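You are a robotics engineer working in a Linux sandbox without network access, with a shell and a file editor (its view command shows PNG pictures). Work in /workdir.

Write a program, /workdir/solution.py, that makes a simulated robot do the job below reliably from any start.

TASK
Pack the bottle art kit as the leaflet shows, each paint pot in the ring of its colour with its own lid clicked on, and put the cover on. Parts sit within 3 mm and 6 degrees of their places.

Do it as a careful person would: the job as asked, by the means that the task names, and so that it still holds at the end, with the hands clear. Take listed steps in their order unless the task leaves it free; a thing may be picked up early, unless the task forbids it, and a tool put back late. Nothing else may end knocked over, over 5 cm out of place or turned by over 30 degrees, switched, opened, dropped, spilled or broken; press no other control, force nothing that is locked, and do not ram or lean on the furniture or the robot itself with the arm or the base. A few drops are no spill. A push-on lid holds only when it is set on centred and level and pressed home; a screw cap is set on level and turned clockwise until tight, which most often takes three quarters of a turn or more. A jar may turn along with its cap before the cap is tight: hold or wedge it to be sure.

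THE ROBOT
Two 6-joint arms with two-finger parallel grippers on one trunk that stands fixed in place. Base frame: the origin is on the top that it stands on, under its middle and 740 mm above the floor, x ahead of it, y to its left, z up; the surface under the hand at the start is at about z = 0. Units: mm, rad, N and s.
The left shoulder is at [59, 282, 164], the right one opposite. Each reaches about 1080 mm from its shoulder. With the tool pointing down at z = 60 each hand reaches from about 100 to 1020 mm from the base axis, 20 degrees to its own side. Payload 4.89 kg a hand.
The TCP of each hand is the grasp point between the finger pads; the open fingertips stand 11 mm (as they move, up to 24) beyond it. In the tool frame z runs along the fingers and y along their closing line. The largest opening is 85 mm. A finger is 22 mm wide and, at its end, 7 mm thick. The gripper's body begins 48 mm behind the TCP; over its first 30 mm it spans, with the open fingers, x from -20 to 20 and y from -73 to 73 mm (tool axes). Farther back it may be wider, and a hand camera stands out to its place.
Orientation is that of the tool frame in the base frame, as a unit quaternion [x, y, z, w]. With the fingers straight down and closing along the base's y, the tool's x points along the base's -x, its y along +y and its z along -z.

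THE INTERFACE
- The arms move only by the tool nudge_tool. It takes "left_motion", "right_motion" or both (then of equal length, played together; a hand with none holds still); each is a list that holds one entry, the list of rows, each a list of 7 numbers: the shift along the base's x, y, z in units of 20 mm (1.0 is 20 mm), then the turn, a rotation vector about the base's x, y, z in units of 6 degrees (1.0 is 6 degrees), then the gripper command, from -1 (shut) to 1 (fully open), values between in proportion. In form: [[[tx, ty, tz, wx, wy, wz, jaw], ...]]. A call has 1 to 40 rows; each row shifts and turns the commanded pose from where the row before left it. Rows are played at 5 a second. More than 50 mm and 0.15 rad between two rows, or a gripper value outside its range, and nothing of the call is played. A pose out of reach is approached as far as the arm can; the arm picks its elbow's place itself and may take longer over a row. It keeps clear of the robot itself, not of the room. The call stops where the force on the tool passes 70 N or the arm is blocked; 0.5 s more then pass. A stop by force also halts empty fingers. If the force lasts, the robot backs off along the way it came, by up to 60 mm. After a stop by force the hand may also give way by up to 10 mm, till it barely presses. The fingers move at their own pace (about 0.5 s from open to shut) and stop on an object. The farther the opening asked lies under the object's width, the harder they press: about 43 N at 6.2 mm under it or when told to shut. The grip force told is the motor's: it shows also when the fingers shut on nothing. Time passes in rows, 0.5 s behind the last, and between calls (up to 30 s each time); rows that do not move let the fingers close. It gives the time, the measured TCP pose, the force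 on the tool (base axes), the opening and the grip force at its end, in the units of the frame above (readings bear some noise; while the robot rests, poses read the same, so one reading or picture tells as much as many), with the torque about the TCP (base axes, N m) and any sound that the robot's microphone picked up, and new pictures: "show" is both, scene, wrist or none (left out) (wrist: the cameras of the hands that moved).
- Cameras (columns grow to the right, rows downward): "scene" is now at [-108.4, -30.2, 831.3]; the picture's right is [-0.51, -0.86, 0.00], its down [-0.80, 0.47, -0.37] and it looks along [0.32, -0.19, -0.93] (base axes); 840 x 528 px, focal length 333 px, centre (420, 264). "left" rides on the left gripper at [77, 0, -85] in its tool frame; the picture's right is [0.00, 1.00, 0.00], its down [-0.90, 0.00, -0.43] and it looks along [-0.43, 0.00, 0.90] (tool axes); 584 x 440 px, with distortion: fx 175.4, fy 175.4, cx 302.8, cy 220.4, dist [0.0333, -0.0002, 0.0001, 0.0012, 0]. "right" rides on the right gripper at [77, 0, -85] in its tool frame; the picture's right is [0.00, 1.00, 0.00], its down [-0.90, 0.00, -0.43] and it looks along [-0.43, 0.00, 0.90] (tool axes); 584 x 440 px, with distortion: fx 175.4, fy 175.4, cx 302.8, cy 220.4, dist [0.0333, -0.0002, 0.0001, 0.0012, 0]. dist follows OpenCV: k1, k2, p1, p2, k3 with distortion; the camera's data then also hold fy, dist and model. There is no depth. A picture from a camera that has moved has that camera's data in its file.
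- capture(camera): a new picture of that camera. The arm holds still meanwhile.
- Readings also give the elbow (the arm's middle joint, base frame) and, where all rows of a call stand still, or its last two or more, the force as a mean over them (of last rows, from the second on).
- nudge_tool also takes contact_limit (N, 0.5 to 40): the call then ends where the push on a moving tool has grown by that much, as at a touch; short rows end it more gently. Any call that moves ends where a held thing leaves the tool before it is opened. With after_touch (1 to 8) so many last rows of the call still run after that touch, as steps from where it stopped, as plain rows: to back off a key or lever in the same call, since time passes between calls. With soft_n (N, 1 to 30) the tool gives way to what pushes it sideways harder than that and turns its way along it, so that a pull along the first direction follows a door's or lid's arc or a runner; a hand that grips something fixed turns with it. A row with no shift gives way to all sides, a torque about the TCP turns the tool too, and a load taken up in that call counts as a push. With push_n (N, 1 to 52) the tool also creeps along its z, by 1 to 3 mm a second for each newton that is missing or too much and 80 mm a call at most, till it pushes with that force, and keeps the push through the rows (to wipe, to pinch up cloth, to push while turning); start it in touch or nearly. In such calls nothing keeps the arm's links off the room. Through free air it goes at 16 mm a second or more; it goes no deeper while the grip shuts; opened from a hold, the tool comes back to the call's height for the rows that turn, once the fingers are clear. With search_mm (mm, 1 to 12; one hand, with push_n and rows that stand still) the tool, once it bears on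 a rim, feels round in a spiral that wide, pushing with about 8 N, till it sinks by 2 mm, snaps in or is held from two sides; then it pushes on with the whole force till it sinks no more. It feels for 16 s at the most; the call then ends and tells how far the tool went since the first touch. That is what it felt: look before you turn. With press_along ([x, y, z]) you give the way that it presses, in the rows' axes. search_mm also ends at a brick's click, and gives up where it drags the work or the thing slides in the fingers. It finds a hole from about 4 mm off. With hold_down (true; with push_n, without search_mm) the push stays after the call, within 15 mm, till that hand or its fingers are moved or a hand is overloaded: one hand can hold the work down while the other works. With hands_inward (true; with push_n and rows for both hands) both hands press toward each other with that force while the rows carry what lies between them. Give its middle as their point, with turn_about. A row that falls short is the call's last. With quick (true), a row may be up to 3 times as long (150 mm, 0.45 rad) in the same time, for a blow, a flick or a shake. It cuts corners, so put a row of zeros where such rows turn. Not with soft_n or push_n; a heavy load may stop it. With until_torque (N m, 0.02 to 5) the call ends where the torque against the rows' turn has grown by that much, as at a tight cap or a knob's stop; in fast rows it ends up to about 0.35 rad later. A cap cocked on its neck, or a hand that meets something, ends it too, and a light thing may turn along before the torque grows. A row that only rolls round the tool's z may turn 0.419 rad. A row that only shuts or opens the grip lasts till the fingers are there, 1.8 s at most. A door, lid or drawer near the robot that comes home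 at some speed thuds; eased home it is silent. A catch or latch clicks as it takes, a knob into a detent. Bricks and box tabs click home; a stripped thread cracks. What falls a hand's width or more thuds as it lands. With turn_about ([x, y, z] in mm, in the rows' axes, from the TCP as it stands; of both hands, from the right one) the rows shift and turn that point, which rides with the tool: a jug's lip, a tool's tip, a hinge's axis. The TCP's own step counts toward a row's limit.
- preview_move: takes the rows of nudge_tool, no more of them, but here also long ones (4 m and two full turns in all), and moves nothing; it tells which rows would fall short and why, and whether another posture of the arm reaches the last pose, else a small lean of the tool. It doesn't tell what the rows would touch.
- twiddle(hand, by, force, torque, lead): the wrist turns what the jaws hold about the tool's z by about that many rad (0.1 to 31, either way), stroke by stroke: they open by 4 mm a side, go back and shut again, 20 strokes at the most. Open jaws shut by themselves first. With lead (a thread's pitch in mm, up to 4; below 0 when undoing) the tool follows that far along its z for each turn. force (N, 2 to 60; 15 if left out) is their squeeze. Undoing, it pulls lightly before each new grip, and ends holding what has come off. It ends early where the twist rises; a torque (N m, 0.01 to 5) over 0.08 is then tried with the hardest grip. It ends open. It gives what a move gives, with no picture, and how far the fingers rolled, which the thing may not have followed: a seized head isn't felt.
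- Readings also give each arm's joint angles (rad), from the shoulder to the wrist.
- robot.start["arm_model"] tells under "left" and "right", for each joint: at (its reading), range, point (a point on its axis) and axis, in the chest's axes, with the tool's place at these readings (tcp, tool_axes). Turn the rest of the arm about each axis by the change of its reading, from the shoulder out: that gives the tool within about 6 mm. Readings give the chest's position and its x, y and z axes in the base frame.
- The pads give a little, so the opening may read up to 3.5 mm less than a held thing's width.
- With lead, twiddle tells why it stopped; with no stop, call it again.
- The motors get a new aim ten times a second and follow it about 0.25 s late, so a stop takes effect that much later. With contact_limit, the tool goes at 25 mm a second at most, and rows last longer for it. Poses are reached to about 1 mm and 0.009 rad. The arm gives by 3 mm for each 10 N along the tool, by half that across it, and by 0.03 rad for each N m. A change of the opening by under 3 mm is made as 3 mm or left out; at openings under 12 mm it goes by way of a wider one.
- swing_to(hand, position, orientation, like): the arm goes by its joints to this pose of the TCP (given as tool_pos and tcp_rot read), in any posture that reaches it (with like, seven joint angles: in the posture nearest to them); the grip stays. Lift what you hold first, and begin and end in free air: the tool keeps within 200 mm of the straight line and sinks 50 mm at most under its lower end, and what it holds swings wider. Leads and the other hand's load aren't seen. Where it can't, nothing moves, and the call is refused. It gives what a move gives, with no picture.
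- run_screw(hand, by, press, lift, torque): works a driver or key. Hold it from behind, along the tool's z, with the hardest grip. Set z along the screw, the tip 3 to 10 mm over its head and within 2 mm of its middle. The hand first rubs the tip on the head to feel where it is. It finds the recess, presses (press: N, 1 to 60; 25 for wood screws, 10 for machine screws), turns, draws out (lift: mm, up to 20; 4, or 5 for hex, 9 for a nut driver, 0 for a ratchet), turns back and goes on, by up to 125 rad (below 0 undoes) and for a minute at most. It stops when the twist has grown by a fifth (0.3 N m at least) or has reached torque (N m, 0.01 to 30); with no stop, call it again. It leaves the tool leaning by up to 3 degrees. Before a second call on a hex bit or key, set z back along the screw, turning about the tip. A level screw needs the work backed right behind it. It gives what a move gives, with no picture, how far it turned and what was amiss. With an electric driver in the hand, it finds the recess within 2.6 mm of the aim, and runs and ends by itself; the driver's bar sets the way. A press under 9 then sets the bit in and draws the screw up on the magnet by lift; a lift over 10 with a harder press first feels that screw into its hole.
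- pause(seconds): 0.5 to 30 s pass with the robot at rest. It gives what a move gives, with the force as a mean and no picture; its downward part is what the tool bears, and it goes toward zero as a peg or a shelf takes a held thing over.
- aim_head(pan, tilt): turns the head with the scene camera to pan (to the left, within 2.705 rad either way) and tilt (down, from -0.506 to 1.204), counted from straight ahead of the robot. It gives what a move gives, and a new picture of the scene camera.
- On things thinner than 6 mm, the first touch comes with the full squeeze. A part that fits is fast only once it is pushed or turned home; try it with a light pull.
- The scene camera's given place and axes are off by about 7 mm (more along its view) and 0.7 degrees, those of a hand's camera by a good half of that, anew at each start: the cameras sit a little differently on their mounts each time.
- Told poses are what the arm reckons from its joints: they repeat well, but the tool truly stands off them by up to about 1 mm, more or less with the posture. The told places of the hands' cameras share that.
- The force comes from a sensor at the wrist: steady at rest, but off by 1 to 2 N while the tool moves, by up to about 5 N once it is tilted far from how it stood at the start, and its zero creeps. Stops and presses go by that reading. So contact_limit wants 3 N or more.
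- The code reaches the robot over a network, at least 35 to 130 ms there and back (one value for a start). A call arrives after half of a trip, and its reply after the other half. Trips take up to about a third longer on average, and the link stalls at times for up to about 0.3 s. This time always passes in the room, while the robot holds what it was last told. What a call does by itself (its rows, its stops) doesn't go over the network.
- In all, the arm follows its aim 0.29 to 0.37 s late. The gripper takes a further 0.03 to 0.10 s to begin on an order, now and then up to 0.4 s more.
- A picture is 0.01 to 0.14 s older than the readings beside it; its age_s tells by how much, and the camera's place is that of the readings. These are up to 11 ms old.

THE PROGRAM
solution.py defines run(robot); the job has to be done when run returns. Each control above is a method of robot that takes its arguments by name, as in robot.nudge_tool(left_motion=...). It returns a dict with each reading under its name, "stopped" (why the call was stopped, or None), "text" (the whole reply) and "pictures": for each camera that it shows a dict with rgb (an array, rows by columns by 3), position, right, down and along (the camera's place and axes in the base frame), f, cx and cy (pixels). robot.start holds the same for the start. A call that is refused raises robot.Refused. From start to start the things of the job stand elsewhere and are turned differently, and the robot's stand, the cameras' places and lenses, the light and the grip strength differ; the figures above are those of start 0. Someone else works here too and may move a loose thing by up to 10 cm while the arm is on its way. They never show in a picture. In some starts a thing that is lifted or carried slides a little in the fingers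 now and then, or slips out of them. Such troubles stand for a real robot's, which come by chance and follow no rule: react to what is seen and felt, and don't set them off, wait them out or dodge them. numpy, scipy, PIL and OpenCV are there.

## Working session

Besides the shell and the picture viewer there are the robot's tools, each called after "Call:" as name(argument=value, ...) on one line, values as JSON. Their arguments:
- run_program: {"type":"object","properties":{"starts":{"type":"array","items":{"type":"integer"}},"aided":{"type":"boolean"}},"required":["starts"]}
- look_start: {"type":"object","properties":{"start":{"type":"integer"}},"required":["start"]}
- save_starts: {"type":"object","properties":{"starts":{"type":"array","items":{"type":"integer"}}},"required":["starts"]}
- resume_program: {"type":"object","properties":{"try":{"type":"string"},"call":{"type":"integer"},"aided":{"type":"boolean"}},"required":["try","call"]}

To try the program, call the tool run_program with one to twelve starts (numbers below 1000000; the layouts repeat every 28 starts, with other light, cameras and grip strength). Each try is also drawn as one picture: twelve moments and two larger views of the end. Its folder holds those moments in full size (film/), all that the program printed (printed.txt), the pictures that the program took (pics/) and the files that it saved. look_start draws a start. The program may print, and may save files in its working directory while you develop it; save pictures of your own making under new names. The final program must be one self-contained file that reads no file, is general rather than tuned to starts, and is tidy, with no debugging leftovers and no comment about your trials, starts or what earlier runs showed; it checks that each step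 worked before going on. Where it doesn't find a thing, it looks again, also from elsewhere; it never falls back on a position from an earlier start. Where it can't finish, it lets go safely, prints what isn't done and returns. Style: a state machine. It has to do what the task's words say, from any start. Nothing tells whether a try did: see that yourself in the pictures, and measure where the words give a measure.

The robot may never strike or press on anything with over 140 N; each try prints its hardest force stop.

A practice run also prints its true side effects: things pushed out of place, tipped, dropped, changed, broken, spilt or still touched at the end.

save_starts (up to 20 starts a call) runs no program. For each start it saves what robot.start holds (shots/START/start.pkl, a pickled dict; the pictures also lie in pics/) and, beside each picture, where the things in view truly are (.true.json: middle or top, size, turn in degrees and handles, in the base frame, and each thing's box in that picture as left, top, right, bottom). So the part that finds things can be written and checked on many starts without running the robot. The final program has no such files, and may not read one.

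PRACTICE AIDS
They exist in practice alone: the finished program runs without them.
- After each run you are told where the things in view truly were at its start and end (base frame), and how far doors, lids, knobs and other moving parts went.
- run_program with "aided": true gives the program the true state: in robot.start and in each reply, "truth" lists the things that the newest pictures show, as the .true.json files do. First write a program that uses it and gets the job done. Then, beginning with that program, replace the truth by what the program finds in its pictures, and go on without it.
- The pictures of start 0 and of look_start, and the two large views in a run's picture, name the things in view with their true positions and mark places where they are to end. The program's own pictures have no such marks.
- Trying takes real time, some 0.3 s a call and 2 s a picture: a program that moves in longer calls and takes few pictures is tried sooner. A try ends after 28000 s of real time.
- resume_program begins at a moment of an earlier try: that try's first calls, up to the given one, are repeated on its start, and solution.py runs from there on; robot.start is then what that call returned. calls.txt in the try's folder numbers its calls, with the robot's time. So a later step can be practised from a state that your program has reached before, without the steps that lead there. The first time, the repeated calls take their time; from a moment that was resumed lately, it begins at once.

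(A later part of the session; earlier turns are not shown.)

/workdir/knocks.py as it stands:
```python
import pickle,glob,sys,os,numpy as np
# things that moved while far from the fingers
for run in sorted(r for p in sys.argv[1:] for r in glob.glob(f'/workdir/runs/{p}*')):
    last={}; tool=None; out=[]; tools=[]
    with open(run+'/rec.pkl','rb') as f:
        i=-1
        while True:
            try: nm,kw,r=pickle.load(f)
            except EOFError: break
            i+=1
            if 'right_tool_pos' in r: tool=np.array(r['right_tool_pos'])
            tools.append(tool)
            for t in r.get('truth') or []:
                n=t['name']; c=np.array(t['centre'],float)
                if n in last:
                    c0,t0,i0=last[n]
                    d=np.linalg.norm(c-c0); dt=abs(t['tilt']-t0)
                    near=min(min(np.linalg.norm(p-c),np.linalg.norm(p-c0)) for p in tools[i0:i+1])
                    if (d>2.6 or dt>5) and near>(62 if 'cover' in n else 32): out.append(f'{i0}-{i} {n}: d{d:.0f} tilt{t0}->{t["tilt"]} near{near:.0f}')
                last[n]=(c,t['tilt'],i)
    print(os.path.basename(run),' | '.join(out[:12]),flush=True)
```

Call:
run_program(starts=[162,190,169,163,174,182,179,170], aided=true)

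```text
start 162: the program ran to its end; ended at 644 s after 373 calls; force stops 0; side effects: none; picture: runs/036_start162/film.png
truly, at the start (base frame, mm): kit case middle [160.0, -211.0, 26.0], turned 7.0 degrees; blue kit pot middle [303.0, 203.0, 24.0], turned -118.0 degrees; yellow kit pot middle [223.0, 91.0, 24.0], turned -52.0 degrees; green kit pot middle [236.0, 195.0, 24.0], turned 114.0 degrees; red kit pot middle [37.0, 115.0, 15.0], turned 70.0 degrees; white kit pot middle [135.0, 91.0, 14.0], turned 89.0 degrees; black kit pot middle [333.0, -6.0, 24.0], turned 59.0 degrees; practice bottle middle [441.0, -175.0, 19.0], turned -126.0 degrees; sponge dauber middle [415.0, -280.0, 29.0], turned 81.0 degrees; purple kit brush middle [272.0, -448.0, 24.0], turned -90.0 degrees; clear kit cover middle [449.0, -533.0, 45.0], turned -27.0 degrees; blue kit pot lid middle [354.0, 189.0, 14.0], turned 4.0 degrees; yellow kit pot lid middle [488.0, 216.0, 14.0], turned 76.0 degrees; green kit pot lid middle [411.0, 132.0, 14.0], turned -30.0 degrees; red kit pot lid middle [465.0, 146.0, 14.0], turned -160.0 degrees; white kit pot lid middle [468.0, -58.0, 14.0], turned 46.0 degrees
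truly, at the end (base frame, mm): kit case middle [160.0, -193.0, 26.0], turned 6.0 degrees; blue kit pot middle [59.0, -152.0, 26.0], turned -81.0 degrees; green kit pot middle [153.0, -142.0, 32.0], turned -135.0 degrees; black kit pot middle [158.0, -187.0, 32.0], turned -117.0 degrees; practice bottle middle [247.0, -163.0, 38.0], turned 6.0 degrees; sponge dauber middle [197.0, -161.0, 40.0], turned 13.0 degrees; orange kit brush middle [167.0, -227.0, 40.0], turned 6.0 degrees; purple kit brush middle [170.0, -252.0, 40.0], turned 7.0 degrees; clear kit cover middle [158.0, -193.0, 53.0], turned 6.0 degrees; blue kit pot lid middle [59.0, -152.0, 39.0], turned 71.0 degrees; yellow kit pot lid middle [106.0, -147.0, 42.0], turned 142.0 degrees; green kit pot lid middle [152.0, -142.0, 45.0], turned -129.0 degrees; red kit pot lid middle [64.0, -197.0, 39.0], turned -3.0 degrees; white kit pot lid middle [111.0, -193.0, 42.0], turned -38.0 degrees; black kit pot lid middle [157.0, -187.0, 45.0], turned -80.0 degrees; kit project board middle [337.0, -178.0, 14.0], turned -90.0 degrees
The kit is packed and covered.

start 190: the program ran to its end; ended at 623 s after 352 calls; force stops 0; side effects: none; picture: runs/036_start190/film.png
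truly, at the start (base frame, mm): kit case middle [160.0, -211.0, 26.0], turned 7.0 degrees; blue kit pot middle [303.0, 203.0, 24.0], turned -118.0 degrees; yellow kit pot middle [223.0, 91.0, 24.0], turned -52.0 degrees; green kit pot middle [236.0, 195.0, 24.0], turned 114.0 degrees; red kit pot middle [37.0, 115.0, 15.0], turned 70.0 degrees; white kit pot middle [135.0, 91.0, 14.0], turned 89.0 degrees; black kit pot middle [333.0, -6.0, 24.0], turned 59.0 degrees; practice bottle middle [441.0, -175.0, 19.0], turned -126.0 degrees; sponge dauber middle [415.0, -280.0, 29.0], turned 81.0 degrees; orange kit brush middle [222.0, -448.0, 24.0], turned -90.0 degrees; purple kit brush middle [272.0, -448.0, 24.0], turned -90.0 degrees; clear kit cover middle [449.0, -533.0, 45.0], turned -27.0 degrees; blue kit pot lid middle [354.0, 189.0, 14.0], turned 4.0 degrees; yellow kit pot lid middle [488.0, 216.0, 14.0], turned 76.0 degrees; green kit pot lid middle [411.0, 132.0, 14.0], turned -30.0 degrees; red kit pot lid middle [465.0, 146.0, 14.0], turned -160.0 degrees
truly, at the end (base frame, mm): kit case middle [160.0, -193.0, 26.0], turned 6.0 degrees; green kit pot middle [153.0, -142.0, 32.0], turned -133.0 degrees; black kit pot middle [158.0, -187.0, 32.0], turned -117.0 degrees; practice bottle middle [246.0, -163.0, 38.0], turned 6.0 degrees; sponge dauber middle [198.0, -161.0, 40.0], turned 12.0 degrees; orange kit brush middle [167.0, -227.0, 40.0], turned 6.0 degrees; purple kit brush middle [170.0, -252.0, 40.0], turned 7.0 degrees; clear kit cover middle [158.0, -193.0, 53.0], turned 7.0 degrees; blue kit pot lid middle [59.0, -152.0, 39.0], turned 70.0 degrees; yellow kit pot lid middle [105.0, -147.0, 42.0], turned 142.0 degrees; green kit pot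 lid middle [152.0, -142.0, 45.0], turned -129.0 degrees; red kit pot lid middle [64.0, -197.0, 39.0], turned -3.0 degrees; white kit pot lid middle [111.0, -193.0, 42.0], turned -39.0 degrees; black kit pot lid middle [157.0, -187.0, 45.0], turned 131.0 degrees; kit project board middle [337.0, -178.0, 14.0], turned -90.0 degrees
The kit is packed and covered.

start 169: the program ran to its end; ended at 596 s after 354 calls; force stops 0; side effects: none; picture: runs/036_start169/film.png
truly, at the start (base frame, mm): kit case middle [155.0, -31.0, 25.0], turned -89.0 degrees; blue kit pot middle [259.0, 256.0, 24.0], turned 55.0 degrees; yellow kit pot middle [179.0, 126.0, 24.0], turned -7.0 degrees; green kit pot middle [241.0, 152.0, 24.0], turned -30.0 degrees; red kit pot middle [38.0, 123.0, 15.0], turned -99.0 degrees; black kit pot middle [287.0, 112.0, 24.0], turned -90.0 degrees; practice bottle middle [450.0, 20.0, 19.0], turned -11.0 degrees; sponge dauber middle [426.0, -162.0, 29.0], turned 94.0 degrees; orange kit brush middle [222.0, -348.0, 24.0], turned -90.0 degrees; purple kit brush middle [272.0, -348.0, 24.0], turned -90.0 degrees; clear kit cover middle [417.0, -358.0, 45.0], turned -90.0 degrees; blue kit pot lid middle [445.0, 211.0, 14.0], turned 53.0 degrees; yellow kit pot lid middle [451.0, 336.0, 14.0], turned -90.0 degrees; green kit pot lid middle [500.0, 266.0, 14.0], turned 77.0 degrees; red kit pot lid middle [466.0, -68.0, 14.0], turned -66.0 degrees; white kit pot lid middle [364.0, 101.0, 14.0], turned -95.0 degrees
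truly, at the end (base frame, mm): kit case middle [182.0, -32.0, 26.0], turned -88.0 degrees; practice bottle middle [205.0, -121.0, 33.0], turned -88.0 degrees; sponge dauber middle [212.0, -73.0, 38.0], turned -85.0 degrees; orange kit brush middle [148.0, -37.0, 40.0], turned -88.0 degrees; purple kit brush middle [122.0, -38.0, 40.0], turned -88.0 degrees; clear kit cover middle [182.0, -32.0, 54.0], turned -88.0 degrees; blue kit pot lid middle [230.0, 66.0, 46.0], turned 160.0 degrees; yellow kit pot lid middle [232.0, 18.0, 46.0], turned -91.0 degrees; green kit pot lid middle [234.0, -29.0, 46.0], turned -41.0 degrees; red kit pot lid middle [183.0, 64.0, 46.0], turned 71.0 degrees; white kit pot lid middle [185.0, 17.0, 46.0], turned -123.0 degrees; black kit pot lid middle [187.0, -31.0, 46.0], turned 43.0 degrees; kit project board middle [337.0, -78.0, 14.0], turned -90.0 degrees
Setback: the fingers did not close on the yellow lid.
The kit is packed and covered.

start 163: the program ran to its end; ended at 575 s after 334 calls; force stops 0; side effects: none; picture: runs/036_start163/film.png
truly, at the start (base frame, mm): kit case middle [167.0, -201.0, 26.0], turned -8.0 degrees; blue kit pot middle [299.0, 5.0, 24.0], turned -105.0 degrees; yellow kit pot middle [67.0, 47.0, 15.0], turned 171.0 degrees; green kit pot middle [247.0, 210.0, 24.0], turned 23.0 degrees; red kit pot middle [178.0, 34.0, 24.0], turned 9.0 degrees; white kit pot middle [60.0, 121.0, 15.0], turned -151.0 degrees; black kit pot middle [112.0, -67.0, 15.0], turned 88.0 degrees; practice bottle middle [422.0, -118.0, 19.0], turned -82.0 degrees; sponge dauber middle [411.0, -273.0, 29.0], turned -118.0 degrees; clear kit cover middle [407.0, -477.0, 45.0], turned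 90.0 degrees; blue kit pot lid middle [475.0, 85.0, 14.0], turned -79.0 degrees; yellow kit pot lid middle [468.0, 144.0, 14.0], turned -159.0 degrees; green kit pot lid middle [386.0, 223.0, 14.0], turned 16.0 degrees; red kit pot lid middle [377.0, 93.0, 14.0], turned -162.0 degrees; white kit pot lid middle [457.0, 217.0, 14.0], turned -76.0 degrees; black kit pot lid middle [416.0, -35.0, 14.0], turned -33.0 degrees
truly, at the end (base frame, mm): kit case middle [167.0, -200.0, 26.0], turned -8.0 degrees; blue kit pot middle [80.0, -136.0, 27.0], turned -112.0 degrees; practice bottle middle [259.0, -192.0, 39.0], turned -8.0 degrees; sponge dauber middle [211.0, -178.0, 41.0], turned 69.0 degrees; orange kit brush middle [165.0, -235.0, 40.0], turned -8.0 degrees; purple kit brush middle [162.0, -260.0, 40.0], turned -8.0 degrees; clear kit cover middle [164.0, -201.0, 54.0], turned 172.0 degrees; blue kit pot lid middle [79.0, -136.0, 40.0], turned -42.0 degrees; yellow kit pot lid middle [126.0, -142.0, 43.0], turned -46.0 degrees; green kit pot lid middle [171.0, -149.0, 46.0], turned -111.0 degrees; red kit pot lid middle [73.0, -182.0, 39.0], turned 145.0 degrees; white kit pot lid middle [120.0, -189.0, 43.0], turned -129.0 degrees; black kit pot lid middle [166.0, -194.0, 46.0], turned 124.0 degrees; kit project board middle [337.0, -178.0, 14.0], turned -90.0 degrees
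The kit is packed and covered.

start 174: the program ran to its end; ended at 627 s after 349 calls; force stops 0; side effects: none; picture: runs/036_start174/film.png
truly, at the start (base frame, mm): kit case middle [127.0, -168.0, 24.0], turned -2.0 degrees; blue kit pot middle [234.0, 203.0, 24.0], turned -49.0 degrees; yellow kit pot middle [187.0, 144.0, 24.0], turned -173.0 degrees; green kit pot middle [331.0, 35.0, 24.0], turned 154.0 degrees; red kit pot middle [176.0, 219.0, 24.0], turned 43.0 degrees; white kit pot middle [170.0, 324.0, 24.0], turned -66.0 degrees; black kit pot middle [328.0, 101.0, 24.0], turned 36.0 degrees; practice bottle middle [341.0, -46.0, 19.0], turned 66.0 degrees; sponge dauber middle [440.0, -167.0, 29.0], turned -150.0 degrees; orange kit brush middle [204.0, -344.0, 24.0], turned -91.0 degrees; purple kit brush middle [254.0, -346.0, 24.0], turned -91.0 degrees; clear kit cover middle [370.0, -369.0, 45.0], turned -83.0 degrees; blue kit pot lid middle [442.0, 218.0, 14.0], turned 179.0 degrees; yellow kit pot lid middle [499.0, 231.0, 14.0], turned -100.0 degrees; green kit pot lid middle [448.0, 292.0, 14.0], turned -58.0 degrees; red kit pot lid middle [356.0, 186.0, 14.0], turned 118.0 degrees
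truly, at the end (base frame, mm): kit case middle [128.0, -167.0, 24.0], turned -2.0 degrees; green kit pot middle [128.0, -115.0, 31.0], turned -103.0 degrees; black kit pot middle [127.0, -161.0, 31.0], turned -147.0 degrees; practice bottle middle [217.0, -149.0, 37.0], turned -1.0 degrees; sponge dauber middle [170.0, -140.0, 39.0], turned 44.0 degrees; orange kit brush middle [131.0, -201.0, 39.0], turned -1.0 degrees; purple kit brush middle [130.0, -227.0, 39.0], turned -1.0 degrees; clear kit cover middle [127.0, -167.0, 52.0], turned -2.0 degrees; blue kit pot lid middle [33.0, -114.0, 38.0], turned -138.0 degrees; yellow kit pot lid middle [80.0, -114.0, 41.0], turned 19.0 degrees; green kit pot lid middle [127.0, -115.0, 44.0], turned -150.0 degrees; red kit pot lid middle [32.0, -159.0, 38.0], turned 86.0 degrees; white kit pot lid middle [79.0, -160.0, 41.0], turned -61.0 degrees; black kit pot lid middle [126.0, -161.0, 44.0], turned 7.0 degrees; kit project board middle [326.0, -78.0, 14.0], turned -91.0 degrees
The kit is packed and covered.

start 182: the program ran to its end; ended at 598 s after 342 calls; force stops 0; side effects: none; picture: runs/036_start182/film.png
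truly, at the start (base frame, mm): kit case middle [166.0, -158.0, 26.0], turned 88.0 degrees; blue kit pot middle [263.0, 124.0, 24.0], turned 90.0 degrees; yellow kit pot middle [200.0, 26.0, 24.0], turned 101.0 degrees; green kit pot middle [299.0, 13.0, 24.0], turned 150.0 degrees; red kit pot middle [173.0, 134.0, 24.0], turned 10.0 degrees; white kit pot middle [180.0, 221.0, 24.0], turned 42.0 degrees; black kit pot middle [244.0, 209.0, 24.0], turned 82.0 degrees; practice bottle middle [434.0, -15.0, 19.0], turned 98.0 degrees; sponge dauber middle [420.0, -355.0, 29.0], turned -163.0 degrees; purple kit brush middle [272.0, -448.0, 24.0], turned -90.0 degrees; clear kit cover middle [490.0, -515.0, 45.0], turned -5.0 degrees; blue kit pot lid middle [440.0, 75.0, 14.0], turned 58.0 degrees; yellow kit pot lid middle [397.0, -161.0, 14.0], turned -108.0 degrees; green kit pot lid middle [404.0, -93.0, 14.0], turned 35.0 degrees; red kit pot lid middle [512.0, 102.0, 12.0], turned 39.0 degrees; white kit pot lid middle [441.0, 232.0, 14.0], turned 47.0 degrees
truly, at the end (base frame, mm): kit case middle [164.0, -157.0, 26.0], turned 88.0 degrees; green kit pot middle [113.0, -156.0, 27.0], turned -17.0 degrees; practice bottle middle [146.0, -67.0, 30.0], turned 88.0 degrees; sponge dauber middle [138.0, -114.0, 35.0], turned 111.0 degrees; orange kit brush middle [196.0, -154.0, 43.0], turned 88.0 degrees; purple kit brush middle [222.0, -154.0, 46.0], turned 88.0 degrees; clear kit cover middle [161.0, -158.0, 53.0], turned 88.0 degrees; blue kit pot lid middle [107.0, -250.0, 39.0], turned -109.0 degrees; yellow kit pot lid middle [109.0, -203.0, 40.0], turned -155.0 degrees; green kit pot lid middle [111.0, -156.0, 40.0], turned -59.0 degrees; red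 kit pot lid middle [153.0, -252.0, 44.0], turned -85.0 degrees; white kit pot lid middle [156.0, -205.0, 45.0], turned 0.0 degrees; black kit pot lid middle [157.0, -157.0, 45.0], turned -107.0 degrees; kit project board middle [337.0, -178.0, 14.0], turned -90.0 degrees
The kit is packed and covered.

start 179: the program ran to its end; ended at 661 s after 373 calls; force stops 0; side effects: none; picture: runs/036_start179/film.png
truly, at the start (base frame, mm): kit case middle [154.0, -140.0, 25.0], turned -177.0 degrees; blue kit pot middle [225.0, 9.0, 24.0], turned 42.0 degrees; yellow kit pot middle [115.0, 103.0, 15.0], turned 138.0 degrees; green kit pot middle [287.0, 62.0, 24.0], turned -112.0 degrees; red kit pot middle [148.0, 70.0, 14.0], turned 90.0 degrees; white kit pot middle [185.0, 213.0, 24.0], turned -137.0 degrees; black kit pot middle [288.0, 2.0, 24.0], turned 113.0 degrees; practice bottle middle [407.0, 6.0, 19.0], turned 12.0 degrees; sponge dauber middle [329.0, -140.0, 29.0], turned 149.0 degrees; orange kit brush middle [222.0, -348.0, 24.0], turned -90.0 degrees; purple kit brush middle [272.0, -348.0, 24.0], turned -90.0 degrees; clear kit cover middle [417.0, -358.0, 45.0], turned -90.0 degrees; blue kit pot lid middle [357.0, 205.0, 14.0], turned 176.0 degrees; yellow kit pot lid middle [502.0, 193.0, 14.0], turned 36.0 degrees; green kit pot lid middle [476.0, 266.0, 14.0], turned 60.0 degrees; red kit pot lid middle [451.0, 95.0, 14.0], turned 14.0 degrees
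truly, at the end (base frame, mm): kit case middle [154.0, -139.0, 25.0], turned -177.0 degrees; green kit pot middle [158.0, -190.0, 32.0], turned 161.0 degrees; black kit pot middle [154.0, -144.0, 32.0], turned -95.0 degrees; practice bottle middle [66.0, -164.0, 26.0], turned -178.0 degrees; sponge dauber middle [113.0, -169.0, 34.0], turned -74.0 degrees; orange kit brush middle [147.0, -106.0, 39.0], turned -177.0 degrees; purple kit brush middle [147.0, -80.0, 39.0], turned -177.0 degrees; clear kit cover middle [153.0, -140.0, 53.0], turned 3.0 degrees; blue kit pot lid middle [249.0, -186.0, 51.0], turned -106.0 degrees; yellow kit pot lid middle [203.0, -188.0, 48.0], turned 156.0 degrees; green kit pot lid middle [157.0, -190.0, 45.0], turned -102.0 degrees; red kit pot lid middle [248.0, -139.0, 51.0], turned -24.0 degrees; white kit pot lid middle [201.0, -142.0, 48.0], turned 14.0 degrees; black kit pot lid middle [153.0, -144.0, 45.0], turned 164.0 degrees; kit project board middle [337.0, -78.0, 14.0], turned -90.0 degrees
The kit is packed and covered.

start 170: the program ran to its end; ended at 615 s after 372 calls; force stops 0; side effects: none; picture: runs/036_start170/film.png
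truly, at the start (base frame, mm): kit case middle [262.0, -128.0, 26.0], turned -90.0 degrees; blue kit pot middle [332.0, 113.0, 24.0], turned -46.0 degrees; yellow kit pot middle [179.0, 58.0, 24.0], turned -113.0 degrees; green kit pot middle [285.0, 245.0, 24.0], turned -173.0 degrees; red kit pot middle [194.0, 283.0, 24.0], turned 140.0 degrees; white kit pot middle [83.0, 163.0, 15.0], turned 161.0 degrees; black kit pot middle [114.0, -47.0, 15.0], turned 25.0 degrees; practice bottle middle [449.0, 68.0, 19.0], turned 88.0 degrees; sponge dauber middle [382.0, -194.0, 29.0], turned 163.0 degrees; orange kit brush middle [222.0, -398.0, 24.0], turned -90.0 degrees; purple kit brush middle [272.0, -398.0, 24.0], turned -90.0 degrees; clear kit cover middle [373.0, -406.0, 45.0], turned 89.0 degrees; blue kit pot lid middle [418.0, 267.0, 14.0], turned -135.0 degrees; yellow kit pot lid middle [441.0, -84.0, 14.0], turned -25.0 degrees; green kit pot lid middle [372.0, 176.0, 14.0], turned -20.0 degrees; red kit pot lid middle [496.0, 175.0, 14.0], turned 163.0 degrees
truly, at the end (base frame, mm): kit case middle [263.0, -128.0, 26.0], turned -90.0 degrees; blue kit pot middle [313.0, -32.0, 33.0], turned 0.0 degrees; green kit pot middle [314.0, -126.0, 33.0], turned -173.0 degrees; practice bottle middle [283.0, -218.0, 33.0], turned -90.0 degrees; sponge dauber middle [291.0, -169.0, 38.0], turned -31.0 degrees; orange kit brush middle [229.0, -132.0, 40.0], turned -90.0 degrees; purple kit brush middle [202.0, -132.0, 40.0], turned -90.0 degrees; clear kit cover middle [263.0, -128.0, 54.0], turned -90.0 degrees; blue kit pot lid middle [313.0, -32.0, 46.0], turned -90.0 degrees; yellow kit pot lid middle [314.0, -79.0, 46.0], turned 34.0 degrees; green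 kit pot lid middle [314.0, -126.0, 46.0], turned -155.0 degrees; red kit pot lid middle [268.0, -32.0, 46.0], turned 118.0 degrees; white kit pot lid middle [269.0, -79.0, 46.0], turned -59.0 degrees; black kit pot lid middle [268.0, -127.0, 46.0], turned -97.0 degrees; kit project board middle [337.0, -128.0, 14.0], turned -90.0 degrees; art kit leaflet middle [611.0, -140.0, 133.0], turned -90.0 degrees
Setback: the load has moved in the fingers.
The kit is packed and covered.
```

```bash
cd /workdir && python3 endcheck.py 036; python3 knocks.py 036 | cut -c1-420; grep -h "SETBACK\|LOST\|SHORT" runs/036*/log.txt | cut -c1-160; cat endcheck.py
```

```text
036_start162 grl 0.6/-1.0 yel 0.5/-0.7 bll 0.3/-0.4 whl 0.5/-0.9 rel 1.0/-0.6 spd 1.0/-0.7 whb 0.4/-0.7 pub 0.3/-1.2/1 orb 0.9/-1.1 clc 0.2/-0.9
036_start163 grl 0.8/-0.8 yel 1.1/-0.6 bll 0.4/-0.2 bll 1.2/-0.3 whl 1.3/-0.0 rel 0.6/-0.7 spd 0.6/-0.2 whb 0.7/-0.1 pub 0.6/-0.2 orb 1.4/-0.5 clc 1.4/0.1
036_start169 grl 1.1/-0.3 yel 0.7/-0.1 bll 1.3/0.1 whl 0.8/-0.1 rel 1.1/0.1 spd 0.5/-0.1 whb 1.1/0.2 pub 1.1/-0.7 orb 1.2/-0.7 clc 0.1/-0.0
036_start170 grl 1.0/-0.2 yel 1.0/-0.2 bll 1.4/-0.1 rel 1.0/-0.1 spd 1.0/-0.0 whb 1.0/0.4 pub 1.4/-0.8 orb 1.0/-0.7 clc 0.1/-0.0
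036_start174 grl 1.1/-0.1 yel 0.7/-0.1 bll 1.6/-0.2 rel 0.4/-0.3 spd 0.4/0.5 whb 1.0/1.0/1 pub 0.1/-0.1/1 orb 0.1/-0.1/1 clc 0.7/0.0
036_start179 grl 0.7/-0.6 yel 0.6/-0.8 bll 1.5/-0.9 rel 0.4/-0.8 spd 0.2/-0.3 whb 1.2/0.5/-1 pub 2.2/-0.1 orb 1.0/-0.2 clc 1.4/0.0
036_start182 grl 0.3/-0.9 yel 0.6/-0.6 bll 1.1/-1.4 whl 0.7/-0.6 rel 0.8/-1.2 spd 1.6/-0.3 whb 0.8/-0.7 pub 0.4/-0.9 orb 1.0/-1.1 clc 1.0/-0.8
036_start190 grl 0.5/-0.9 yel 0.7/-0.5 bll 0.3/-0.2 rel 1.0/-0.4 spd 0.2/-0.9 whb 0.7/-0.8 pub 0.3/-1.3/1 orb 0.9/-1.1 clc 0.1/-0.9/1
036_start162 
036_start163 100-101 blue kit pot: d4 tilt4->1 near100 | 101-102 blue kit pot: d4 tilt1->4 near100 | 208-209 red kit pot: d3 tilt2->4 near102 | 264-265 blue kit pot: d4 tilt4->2 near141 | 264-265 red kit pot: d3 tilt4->2 near140 | 264-265 blue kit pot lid: d3 tilt4->2 near139 | 264-265 red kit pot lid: d4 tilt4->2 near138 | 266-267 blue kit pot: d4 tilt2->4 near141 | 266-267 red kit pot: d3 tilt2->4 near140 | 266-267
036_start169 
036_start170 328-329 purple kit brush: d275 tilt9->9 near32
036_start174 
036_start179 115-116 blue kit pot: d6 tilt4->0 near57 | 117-118 blue kit pot: d7 tilt0->4 near56 | 120-121 blue kit pot: d6 tilt4->0 near58 | 120-121 yellow kit pot: d3 tilt4->0 near40 | 124-125 blue kit pot: d5 tilt1->4 near58 | 141-142 blue kit pot: d5 tilt4->2 near37 | 141-142 yellow kit pot: d4 tilt4->0 near60 | 141-142 yellow kit pot lid: d4 tilt4->0 near53 | 143-144 blue kit pot: d5 tilt1->3 near36 | 143-144 ye
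036_start182 66-67 kit case: d2 tilt0->6 near76 | 66-67 green kit pot: d6 tilt0->6 near50 | 317-318 purple kit brush: d1 tilt4->21 near33 | 338-339 purple kit brush: d1 tilt21->2 near88
036_start190 
LOST white pot
SETBACK 116 the fingers did not close on the yellow lid 
LOST yellow lid
SETBACK 167 the load has moved in the fingers 
LOST white pot
LOST red lid
from devlib import *
import sys,glob,os
for run in sorted(os.path.basename(r) for r in glob.glob(f'runs/{sys.argv[1]}*')):
    R=load(run); T={}
    for _,_,r in R:
        for t in r.get('truth') or []: T[t['name']]=t
    d=dumps(run)[-1]; w=world_of(d)
    c=T['kit case']; Rm=swing(Z,w.case.pose[:3,2])@turn(c['yaw']*DEG*Z)
    case=shift(c['centre'])@Rm@shift(0,0,4)
    out=[]
    for p in w.parts:
        if p.kind is POT: continue
        t=T.get(true_name(p))
        if t is None: continue
        loc=carry(inverse(case),np.array(t['centre'],float))-carry(p.place,p.kind.middle)
        dy=(t['yaw']-c['yaw']+90)%180-90 if p.kind in (BOTTLE,BRUSH,COVER) else 0
        out.append(f"{p.colour[:2]}{p.kind.name[0]} {np.hypot(*loc[:2]):.1f}/{loc[2]:.1f}"+(f'/{dy:.0f}' if dy else ''))
    print(run,' '.join(out))
```

```bash
cd /workdir && cat src/p5_fit.py
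```

```text
# ---------------------------------------------------------------------------
# Pictures, and fitting the outline of a known shape to their edges
# ---------------------------------------------------------------------------
class View:
    """A picture of the hand camera; `mount` is the camera's pose in the tool frame."""

    def __init__(self, picture, tool, opening, mount):
        self.image = picture['rgb'].astype(np.float32)
        self.layers = {}
        self.size = np.array(self.image.shape[1::-1])
        self.focal = np.array([picture['f'], picture.get('fy', picture['f'])])
        self.centre = np.array([picture['cx'], picture['cy']])
        self.distortion = np.array(picture.get('dist', np.zeros(5)), float)
        self.tool, self.opening = tool, opening
        self.set_mount(mount)

    def set_mount(self, mount):
        self.camera = self.tool @ mount
        self.eye = self.camera[:3, 3]
        self.free = np.zeros(self.image.shape[:2], np.uint8)
        self.free[3:-3, 3:-3] = 1
        tip, half = fingertip(self.opening), self.opening / 2
        pad = box((-11.8, half - 1, tip - 38), (11.8, half + 9, tip + 1)).corners()
        links = np.array([(x, half + y, tip - back) for x in (-15, 15)
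                          for y, back in ((0, 25), (14, 22), (36, 46), (0, 90), (50, 90))])
        palm = box((-22, -45, -75), (24, 45, -58)).corners()
        for points in (pad, links, pad * (1, -1, 1), links * (1, -1, 1), palm):
            self.blank(carry(self.tool, points))

    def blank(self, points):
        """Marks the hull of the points as hidden."""
        points = points[(points - self.eye) @ self.camera[:3, 2] > 15]
        if len(points) > 2:
            cv2.fillConvexPoly(self.free, cv2.convexHull(np.round(self.project(points)).astype(np.int32)), 0)

    def project(self, points):
        q = (points - self.eye) @ self.camera[:3, :3]
        x, y = (q[..., i] / np.maximum(q[..., 2], 1.0) for i in (0, 1))
        r = np.minimum(x * x + y * y, 20)
        k1, k2, p1, p2, k3 = self.distortion
        gain = 1 + r * (k1 + r * (k2 + r * k3))
        return np.stack([x * gain + 2 * p1 * x * y + p2 * (r + 2 * x * x),
                         y * gain + 2 * p2 * x * y + p1 * (r + 2 * y * y)], -1) * self.focal + self.centre

    def at_height(self, pixels, z):
        """Where the rays through the pixels meet the level z."""
        matrix = np.array([[self.focal[0], 0, self.centre[0]], [0, self.focal[1], self.centre[1]], [0, 0, 1]])
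        flat = cv2.undistortPointsIter(np.array(pixels, float).reshape(-1, 1, 2), matrix, self.distortion,
                                       None, None, (cv2.TERM_CRITERIA_COUNT, 20, 0))[:, 0]
        rays = np.column_stack([flat, np.ones(len(flat))]) @ self.camera[:3, :3].T
        return self.eye + rays * (z - self.eye[2]) / np.minimum(rays[:, 2:], -1e-3)

    def lookup(self, layer, pixels):
        index = np.clip(np.round(pixels), 0, self.size - 1).astype(int)
        return layer[index[..., 1], index[..., 0]]

    def sees(self, points, solids=()):
        """Which of the points are in the picture and not behind the hand or one of the solids."""
        seen = self.lookup(self.free, self.project(points)) > 0
        if len(solids) and seen.any():
            rays = points[:, None] + unit(self.eye - points)[:, None] * RAY_STEPS[:, None]
            middle = points.mean(0)
            reach = np.linalg.norm(rays - middle, axis=-1).max()
            for solid in solids:
                if solid.distance(middle) < reach:
                    seen &= solid.distance(rays).min(1) > 1.0
        return seen

    def find_edges(self, pixels, normals, reach):
        """Offset along each normal of the clearest edge within reach, and that edge's contrast."""
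        offsets = np.arange(-reach - 2, reach + 2.01, 0.25)
        across = pixels[:, None] + normals[:, None] * offsets[:, None]
        sideways = normals[:, None, ::-1] * (1, -1)
        profile = sum(cv2.remap(self.image, (across + k * sideways).astype(np.float32), None, cv2.INTER_CUBIC,
                                borderMode=cv2.BORDER_REPLICATE) for k in (-0.9, 0, 0.9)) / 3
        slope = 4 * np.linalg.norm(gaussian_filter1d(profile, 2.0, axis=1, order=1), axis=2)
        left, middle, right = slope[:, 7:-9], slope[:, 8:-8], slope[:, 9:-7]
        offsets = offsets[8:-8]
        merit = np.sqrt(middle) * np.exp(-(offsets / reach) ** 2) * ((middle >= left) & (middle > right))
        rows, best = np.arange(len(pixels)), merit.argmax(1)
        left, middle, right = left[rows, best], middle[rows, best], right[rows, best]
        fine = 0.125 * (left - right) / np.minimum(left - 2 * middle + right, -1e-6)
        return offsets[best] + np.clip(fine, -0.2, 0.2), np.where(merit[rows, best] > 0, middle, 0)


def told_mount(picture, tool):
    axes = np.column_stack([picture['right'], picture['down'], picture['along']])
    return inverse(tool) @ shift(picture['position']) @ turn(Rotation.from_matrix(axes).as_rotvec())


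RAY_STEPS = np.array([3.0, 6, 10, 15, 21, 28, 36, 46, 58, 72, 88])


class Lines:
    """Edges that show from wherever one looks down on them: points, directions along them, weights."""

    def __init__(self, points, tangents, weights):
        self.points, self.tangents, self.weights = points, tangents, weights

    def outline(self, eye):
        return self.points, self.tangents, self.weights


def lines_of(*loops):
    """Lines from closed polygons, each given as (corners, spacing, weight)."""
    points, tangents, weights = [], [], []
    for corners, spacing, weight in loops:
        for a, b in zip(corners, np.roll(corners, -1, 0)):
            count = max(int(np.linalg.norm(b - a) / spacing), 1)
            points += [a + (b - a) * (k + 0.5) / count for k in range(count)]
            tangents += [unit(b - a)] * count
            weights += [weight] * count
    return Lines(np.array(points), np.array(tangents), np.array(weights))


def rectangle(half_x, half_y, z=0.0, centre=(0, 0)):
    return np.array([(centre[0] + i * half_x, centre[1] + j * half_y, z)
                     for i, j in ((1, 1), (-1, 1), (-1, -1), (1, -1))])


class Mesh:
    """A shape lofted along z through sections (z, radius or (half x, half y, squareness), paint up to the next)."""

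    def __init__(self, sections, inner=(), frame=np.eye(4), around=40, crease=0.0, borders=1.0, hoops=1.0):
        angle = (np.arange(around) + 0.5) * 2 * np.pi / around
        rings, paints = [], []
        for (z0, size0, paint), (z1, size1, _) in zip(sections, sections[1:]):
            a, b = (np.array([z, *(size if np.ndim(size) else (size, size, 2))], float)
                    for z, size in ((z0, size0), (z1, size1)))
            count = int(np.abs(b - a)[:3].max() / 3.5) + 1
            rings += [a + (b - a) * k / count for k in range(count)]
            paints += [paint] * count
        z, half_x, half_y, power = np.array(rings + [b]).T[..., None]
        scale = (np.abs(np.cos(angle)) ** power + np.abs(np.sin(angle)) ** power) ** (-1 / power)
        local = np.stack([half_x * scale * np.cos(angle), half_y * scale * np.sin(angle), z + 0 * angle], -1)
        grid = carry(frame, local)
        turned = np.roll(grid, -1, 1)
        vector_area = np.cross(turned[1:] - grid[:-1], grid[1:] - turned[:-1]).reshape(-1, 3) / 2
        self.centres = ((grid[:-1] + grid[1:] + turned[:-1] + turned[1:]) / 4).reshape(-1, 3)
        self.normals, self.areas = unit(vector_area), np.linalg.norm(vector_area, axis=1)
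        self.paints = np.repeat(paints, around)
        face = np.arange(len(self.centres)).reshape(-1, around)
        self.first = np.r_[face[:-1].ravel(), face.ravel()]
        self.second = np.r_[face[1:].ravel(), np.roll(face, -1, 1).ravel()]
        starts = np.vstack([grid[1:-1].reshape(-1, 3), turned[:-1].reshape(-1, 3)])
        ends = np.vstack([turned[1:-1].reshape(-1, 3), turned[1:].reshape(-1, 3)])
        self.points, self.tangents = (starts + ends) / 2, unit(ends - starts)
        self.lengths = np.linalg.norm(ends - starts, axis=1)
        bend = (self.normals[self.first] * self.normals[self.second]).sum(1)
        self.convex = ((self.centres[self.second] - self.centres[self.first]) * self.normals[self.first]).sum(1) < 1e-6
        self.painted = (self.paints[self.first] != self.paints[self.second]) * borders
        self.creased = (bend < 0.5) & self.convex
        shiny = self.paints == 'metal'
        self.weights = self.lengths / 2.2 * ~(shiny[self.first] & shiny[self.second])
        self.weights[:face[1:].size] *= hoops
        self.inner, self.crease = inner, crease

    def patches(self, eye):
        """Points on the visible faces with their paints, and points just outside the silhouette."""
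        facing = (self.normals * unit(eye - self.centres)).sum(1)
        shown = np.cumsum(self.areas * np.maximum(facing, 0))
        faces = np.searchsorted(shown, (np.arange(90) + 0.5) / 90 * shown[-1])
        faces = faces[self.unhidden(self.centres[faces], eye)]
        rim = np.cumsum(self.lengths * (facing[self.first] * facing[self.second] < 0) * self.convex)
        edges = np.searchsorted(rim, (np.arange(40) + 0.5) / 40 * rim[-1])
        outward = unit(np.cross(self.tangents[edges], eye - self.points[edges]))
        normals = self.normals[self.first[edges]] + self.normals[self.second[edges]]
        outward *= np.sign((outward * normals).sum(1))[:, None]
        halo = self.points[edges] + 3.5 * outward
        return self.centres[faces], self.paints[faces], halo[self.misses(halo, eye)]

    def misses(self, points, eye):
        """Which lines of sight through the points pass the shape by."""
        rays = points[:, None] + unit(eye - points)[:, None] * np.arange(-30, 31, 4.0)[:, None]
        return np.all([solid.distance(rays).min(1) > 1 for solid in self.inner] + [np.ones(len(points), bool)], 0)

    def outline(self, eye):
        """The edges that show from `eye` (in the shape's frame): silhouette, borders of paint and creases."""
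        facing = (self.normals * unit(eye - self.centres)).sum(1)
        a, b = facing[self.first], facing[self.second]
        inside = np.minimum(a, b) > 0.15
        rim = (a * b < 0) & self.convex
        rim[rim] = self.unhidden(self.points[rim], eye, -1)
        weights = self.weights * np.maximum.reduce([rim, inside * self.painted, self.crease * (inside & self.creased)])
        chosen = np.flatnonzero(weights > 0.02)
        chosen = chosen[self.unhidden(self.points[chosen], eye)]
        return self.points[chosen], self.tangents[chosen], weights[chosen]

    def unhidden(self, points, eye, way=1):
        """Which of the points on the shape have no other part of it in front (or with way=-1, behind)."""
        rays = points[:, None] + way * unit(eye - points)[:, None] * RAY_STEPS[1:8, None]
        return np.all([solid.distance(rays).min(1) > -0.5 for solid in self.inner] + [np.ones(len(points), bool)], 0)


class Compound:
    def __init__(self, *shapes):
        self.shapes = shapes

    def outline(self, eye):
        return [np.concatenate(column) for column in zip(*(shape.outline(eye) for shape in self.shapes))]


class Sighting:
    """A shape's outline matched with the edges in one view."""

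    def __init__(self, view, shape, pose, reach, hiders=()):
        points, tangents, weights = shape.outline(carry(inverse(pose), view.eye))
        points, tangents = carry(pose, points), tangents @ pose[:3, :3].T
        seen = view.sees(points, hiders) if len(points) else np.zeros(0, bool)
        self.share = weights[seen].sum() / max(weights.sum(), 1e-9)
        self.points, self.tangents, self.weights = points[seen], tangents[seen], weights[seen]
        self.misses = self.contrast = np.zeros(0)
        self.slopes = np.zeros((0, 3))
        if seen.any():
            pixels = view.project(self.points)
            jacobian = np.stack([view.project(self.points + 0.1 * axis) - pixels for axis in np.eye(3)], -1) / 0.1
            along = np.einsum('nij,nj->ni', jacobian, self.tangents)
            normals = unit(along)[:, ::-1] * (1, -1)
            self.weights = self.weights * np.minimum(np.linalg.norm(along, axis=1), 1.2)
            self.misses, self.contrast = view.find_edges(pixels, normals, reach)
            self.slopes = np.einsum('ni,nij->nj', normals, jacobian)
        self.trust = self.weights * self.contrast ** 2 / (self.contrast ** 2 + 8.0 ** 2)

    def rows(self, frame):
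        """How the misses shrink with a small shift and turn of the shape in the given frame."""
        return np.hstack([self.slopes @ frame[:3, :3],
                          np.cross(self.points - frame[:3, 3], self.slopes) @ frame[:3, :3]])


def traced(view, shape, pose, hiders):
    """A held shape's outline, laid on this view's edges. Those across the pads count most: they show a slide."""
    seen = Sighting(view, shape, pose, 1.5, hiders)
    clear = (seen.contrast > 6) & (np.abs(seen.misses) < 1.3)
    points = seen.points + seen.slopes * (seen.misses / np.maximum((seen.slopes ** 2).sum(1), 1e-6))[:, None]
    weights = seen.weights * np.clip(2 * np.abs(seen.tangents @ view.tool[:3, 1]), 0.12, 1)
    return Lines(carry(inverse(pose), points[clear]), seen.tangents[clear] @ pose[:3, :3], weights[clear])


def edge_match(view, shape, pose, offsets):
    """The share of the shape's outline that lies on edges, with the pose shifted by each of the offsets."""
    points, tangents, weights = shape.outline(carry(inverse(pose), view.eye))
    points = carry(pose, points) + offsets[:, None]
    pixels = view.project(points)
    normals = unit(view.project(points + 0.1 * tangents @ pose[:3, :3].T) - pixels)[..., ::-1] * (1, -1)
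    sides = [cv2.remap(view.image, (pixels + side * normals).astype(np.float32), None, cv2.INTER_LINEAR)
             for side in (-1, 1)]
    contrast = np.linalg.norm(sides[0] - sides[1], axis=-1) * view.lookup(view.free, pixels)
    return (contrast / (contrast + 20)) @ weights / weights.sum()


def motion(change):
    return shift(change[:3]) @ turn(change[3:])


def solve(rows, misses, trust, change, spread, softness):
    """One robust least-squares step; `change` is held to zero within `spread`."""
    step = np.zeros(len(change))
    for _ in range(4):
        weights = trust / (1 + ((misses - rows @ step) / softness) ** 2)
        normal = rows.T @ (weights[:, None] * rows) + np.diag(spread ** -2.0)
        step = np.linalg.solve(normal, rows.T @ (weights * misses) - change / spread ** 2)
    return step, normal


class Fit:
    """The pose near `guess` at which the shape's outline lies best on the edges in the views.

    spread: how far off the guess may be along (mm) and about (degrees) the axes of `frame`.
    support: the share of the visible outline that lies on an edge; length: how much of it is visible.
    """

    def __init__(self, shape, guess, views, frame, spread, hiders=(), reaches=(4, 3, 2, 1.5, 1.5)):
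        spread = np.array(spread, float) * (1, 1, 1, DEG, DEG, DEG)
        self.change, self.pose = np.zeros(6), guess
        for reach in reaches:
            sightings = [Sighting(view, shape, self.pose, reach, hiders) for view in views]
            rows = np.vstack([sighting.rows(shift(self.change[:3] @ frame[:3, :3].T) @ frame)
                              for sighting in sightings])
            misses, trust, weights, contrast = (np.concatenate([getattr(sighting, name) for sighting in sightings])
                                                for name in ('misses', 'trust', 'weights', 'contrast'))
            step, normal = solve(rows, misses, trust, self.change, spread, 0.3 * reach)
            self.change = self.change + step
            self.pose = frame @ motion(self.change) @ inverse(frame) @ guess
        self.length = weights.sum()
        self.share = max(sighting.share for sighting in sightings)
        self.support = weights[(np.abs(misses - rows @ step) < 0.7) & (contrast > 3.5)].sum() / max(self.length, 1e-9)
        self.covariance = np.linalg.inv(normal)


# How the things look. The paint 'own' is the part's colour.
RING_RADIUS = 20.5
CASE_LINES = lines_of(*[(circle(RING_RADIUS / np.cos(np.pi / 48), 0, 48, well), 9, 1.0) for well in WELLS.values()],
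                      (circle(13.9, 0, 32, DAUBER_HOLE), 9, 0.3), (rectangle(*POCKET_HALF, 0, POCKET), 4, 0.3),
                      (rectangle(120, 75), 4, 0.4))
BOARD_LINES = lines_of((rectangle(*BOARD.half[:2], BOARD_TOP, BOARD.pose[:2, 3]), 10, 1.0))
BOARD_LINES.weights[BOARD_LINES.points[:, 0] > -1] = 0.3        # the far edge runs along the leaflet's foot
ALONG_X = shift(0, 0, 9.5) @ turn(90 * DEG * Y)
POT_SECTIONS = [(0, 0, 'white'), (0, 12.5, 'white'), (3.6, 13.9, 'own'), (19.5, 13.9, 'white'), (21, 13.9, 'white'),
                (23.2, 12.2, 'white'), (27.4, 12.6, 'white'), (29.9, 11.2, 'white'), (29.9, 10.25, 'own'),
                (29.9, 0, None)]
POT.mesh = Mesh(POT_SECTIONS, POT.solids)
WHITE_POT_MESH = Mesh(POT_SECTIONS, POT.solids, borders=0.0)
LID.mesh = Mesh([(0, 0, 'own'), (0, 15.2, 'own'), (10.3, 15.6, 'own'), (10.4, 0, None)], crease=0.3)
LID_TURNED_OVER = shift(0, 0, 10.4) @ turn(np.pi * X)
DAUBER.mesh = Mesh([(0, 0, 'sponge'), (0, 12.5, 'sponge'), (18.2, 12.5, 'wood'),
                    (18.2, 6.85, 'wood'), (37.5, 6.85, 'wood'), (37.5, 0, None)],
                   DAUBER.solids, crease=0.4)
BRUSH.mesh = Mesh([(-80, 0, 'own'), (-80, 2.8, 'own'), (-73, 5, 'own'), (40.7, 5, 'metal'),
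                   (60, 2, 'metal'), (60, 0, None)], around=20, hoops=3.0)
HANDLE_REVERSED = shift(0, 0, -39.3) @ turn(np.pi * X)
BOTTLE.mesh = Mesh([(-46.4, 0, 'own'), (-46.4, (8, 19.1, 4), 'own'), (-44, (9, 21.7, 4), 'own'),
                    (10, (9, 23, 4), 'own'), (16, (9, 21.7, 4), 'own'),
                    (20, (8.7, 18.3, 3.5), 'own'), (23, (8.6, 12, 2.5), 'own'),
                    (24, 9.5, 'own'), (34, 7.7, 'own'), (45, 6.8, 'own'), (45, 0, None)],
                   [box((-45, -19, 1.5), (19, 19, 17.5)), rod((19, 0, 9.5), (44, 0, 9.5), 6.5)], ALONG_X)
COVER.mesh = Mesh([(-28.8, 0, 'handle'), (-28.8, (9.5, 7.65, 12), 'handle'),
                   (28.8, (9.5, 7.65, 12), 'handle'), (28.8, 0, None)],
                  frame=shift(0, 0, 52.1) @ ALONG_X)
COVER_OUTLINE = Compound(COVER.mesh, lines_of((rectangle(123.5, 78.5, 50.7), 5, 0.3)))


def outline_of(part):
    if part.kind is COVER:
        return COVER_OUTLINE
    return WHITE_POT_MESH if (part.kind, part.colour) == (POT, 'white') else part.kind.mesh
```

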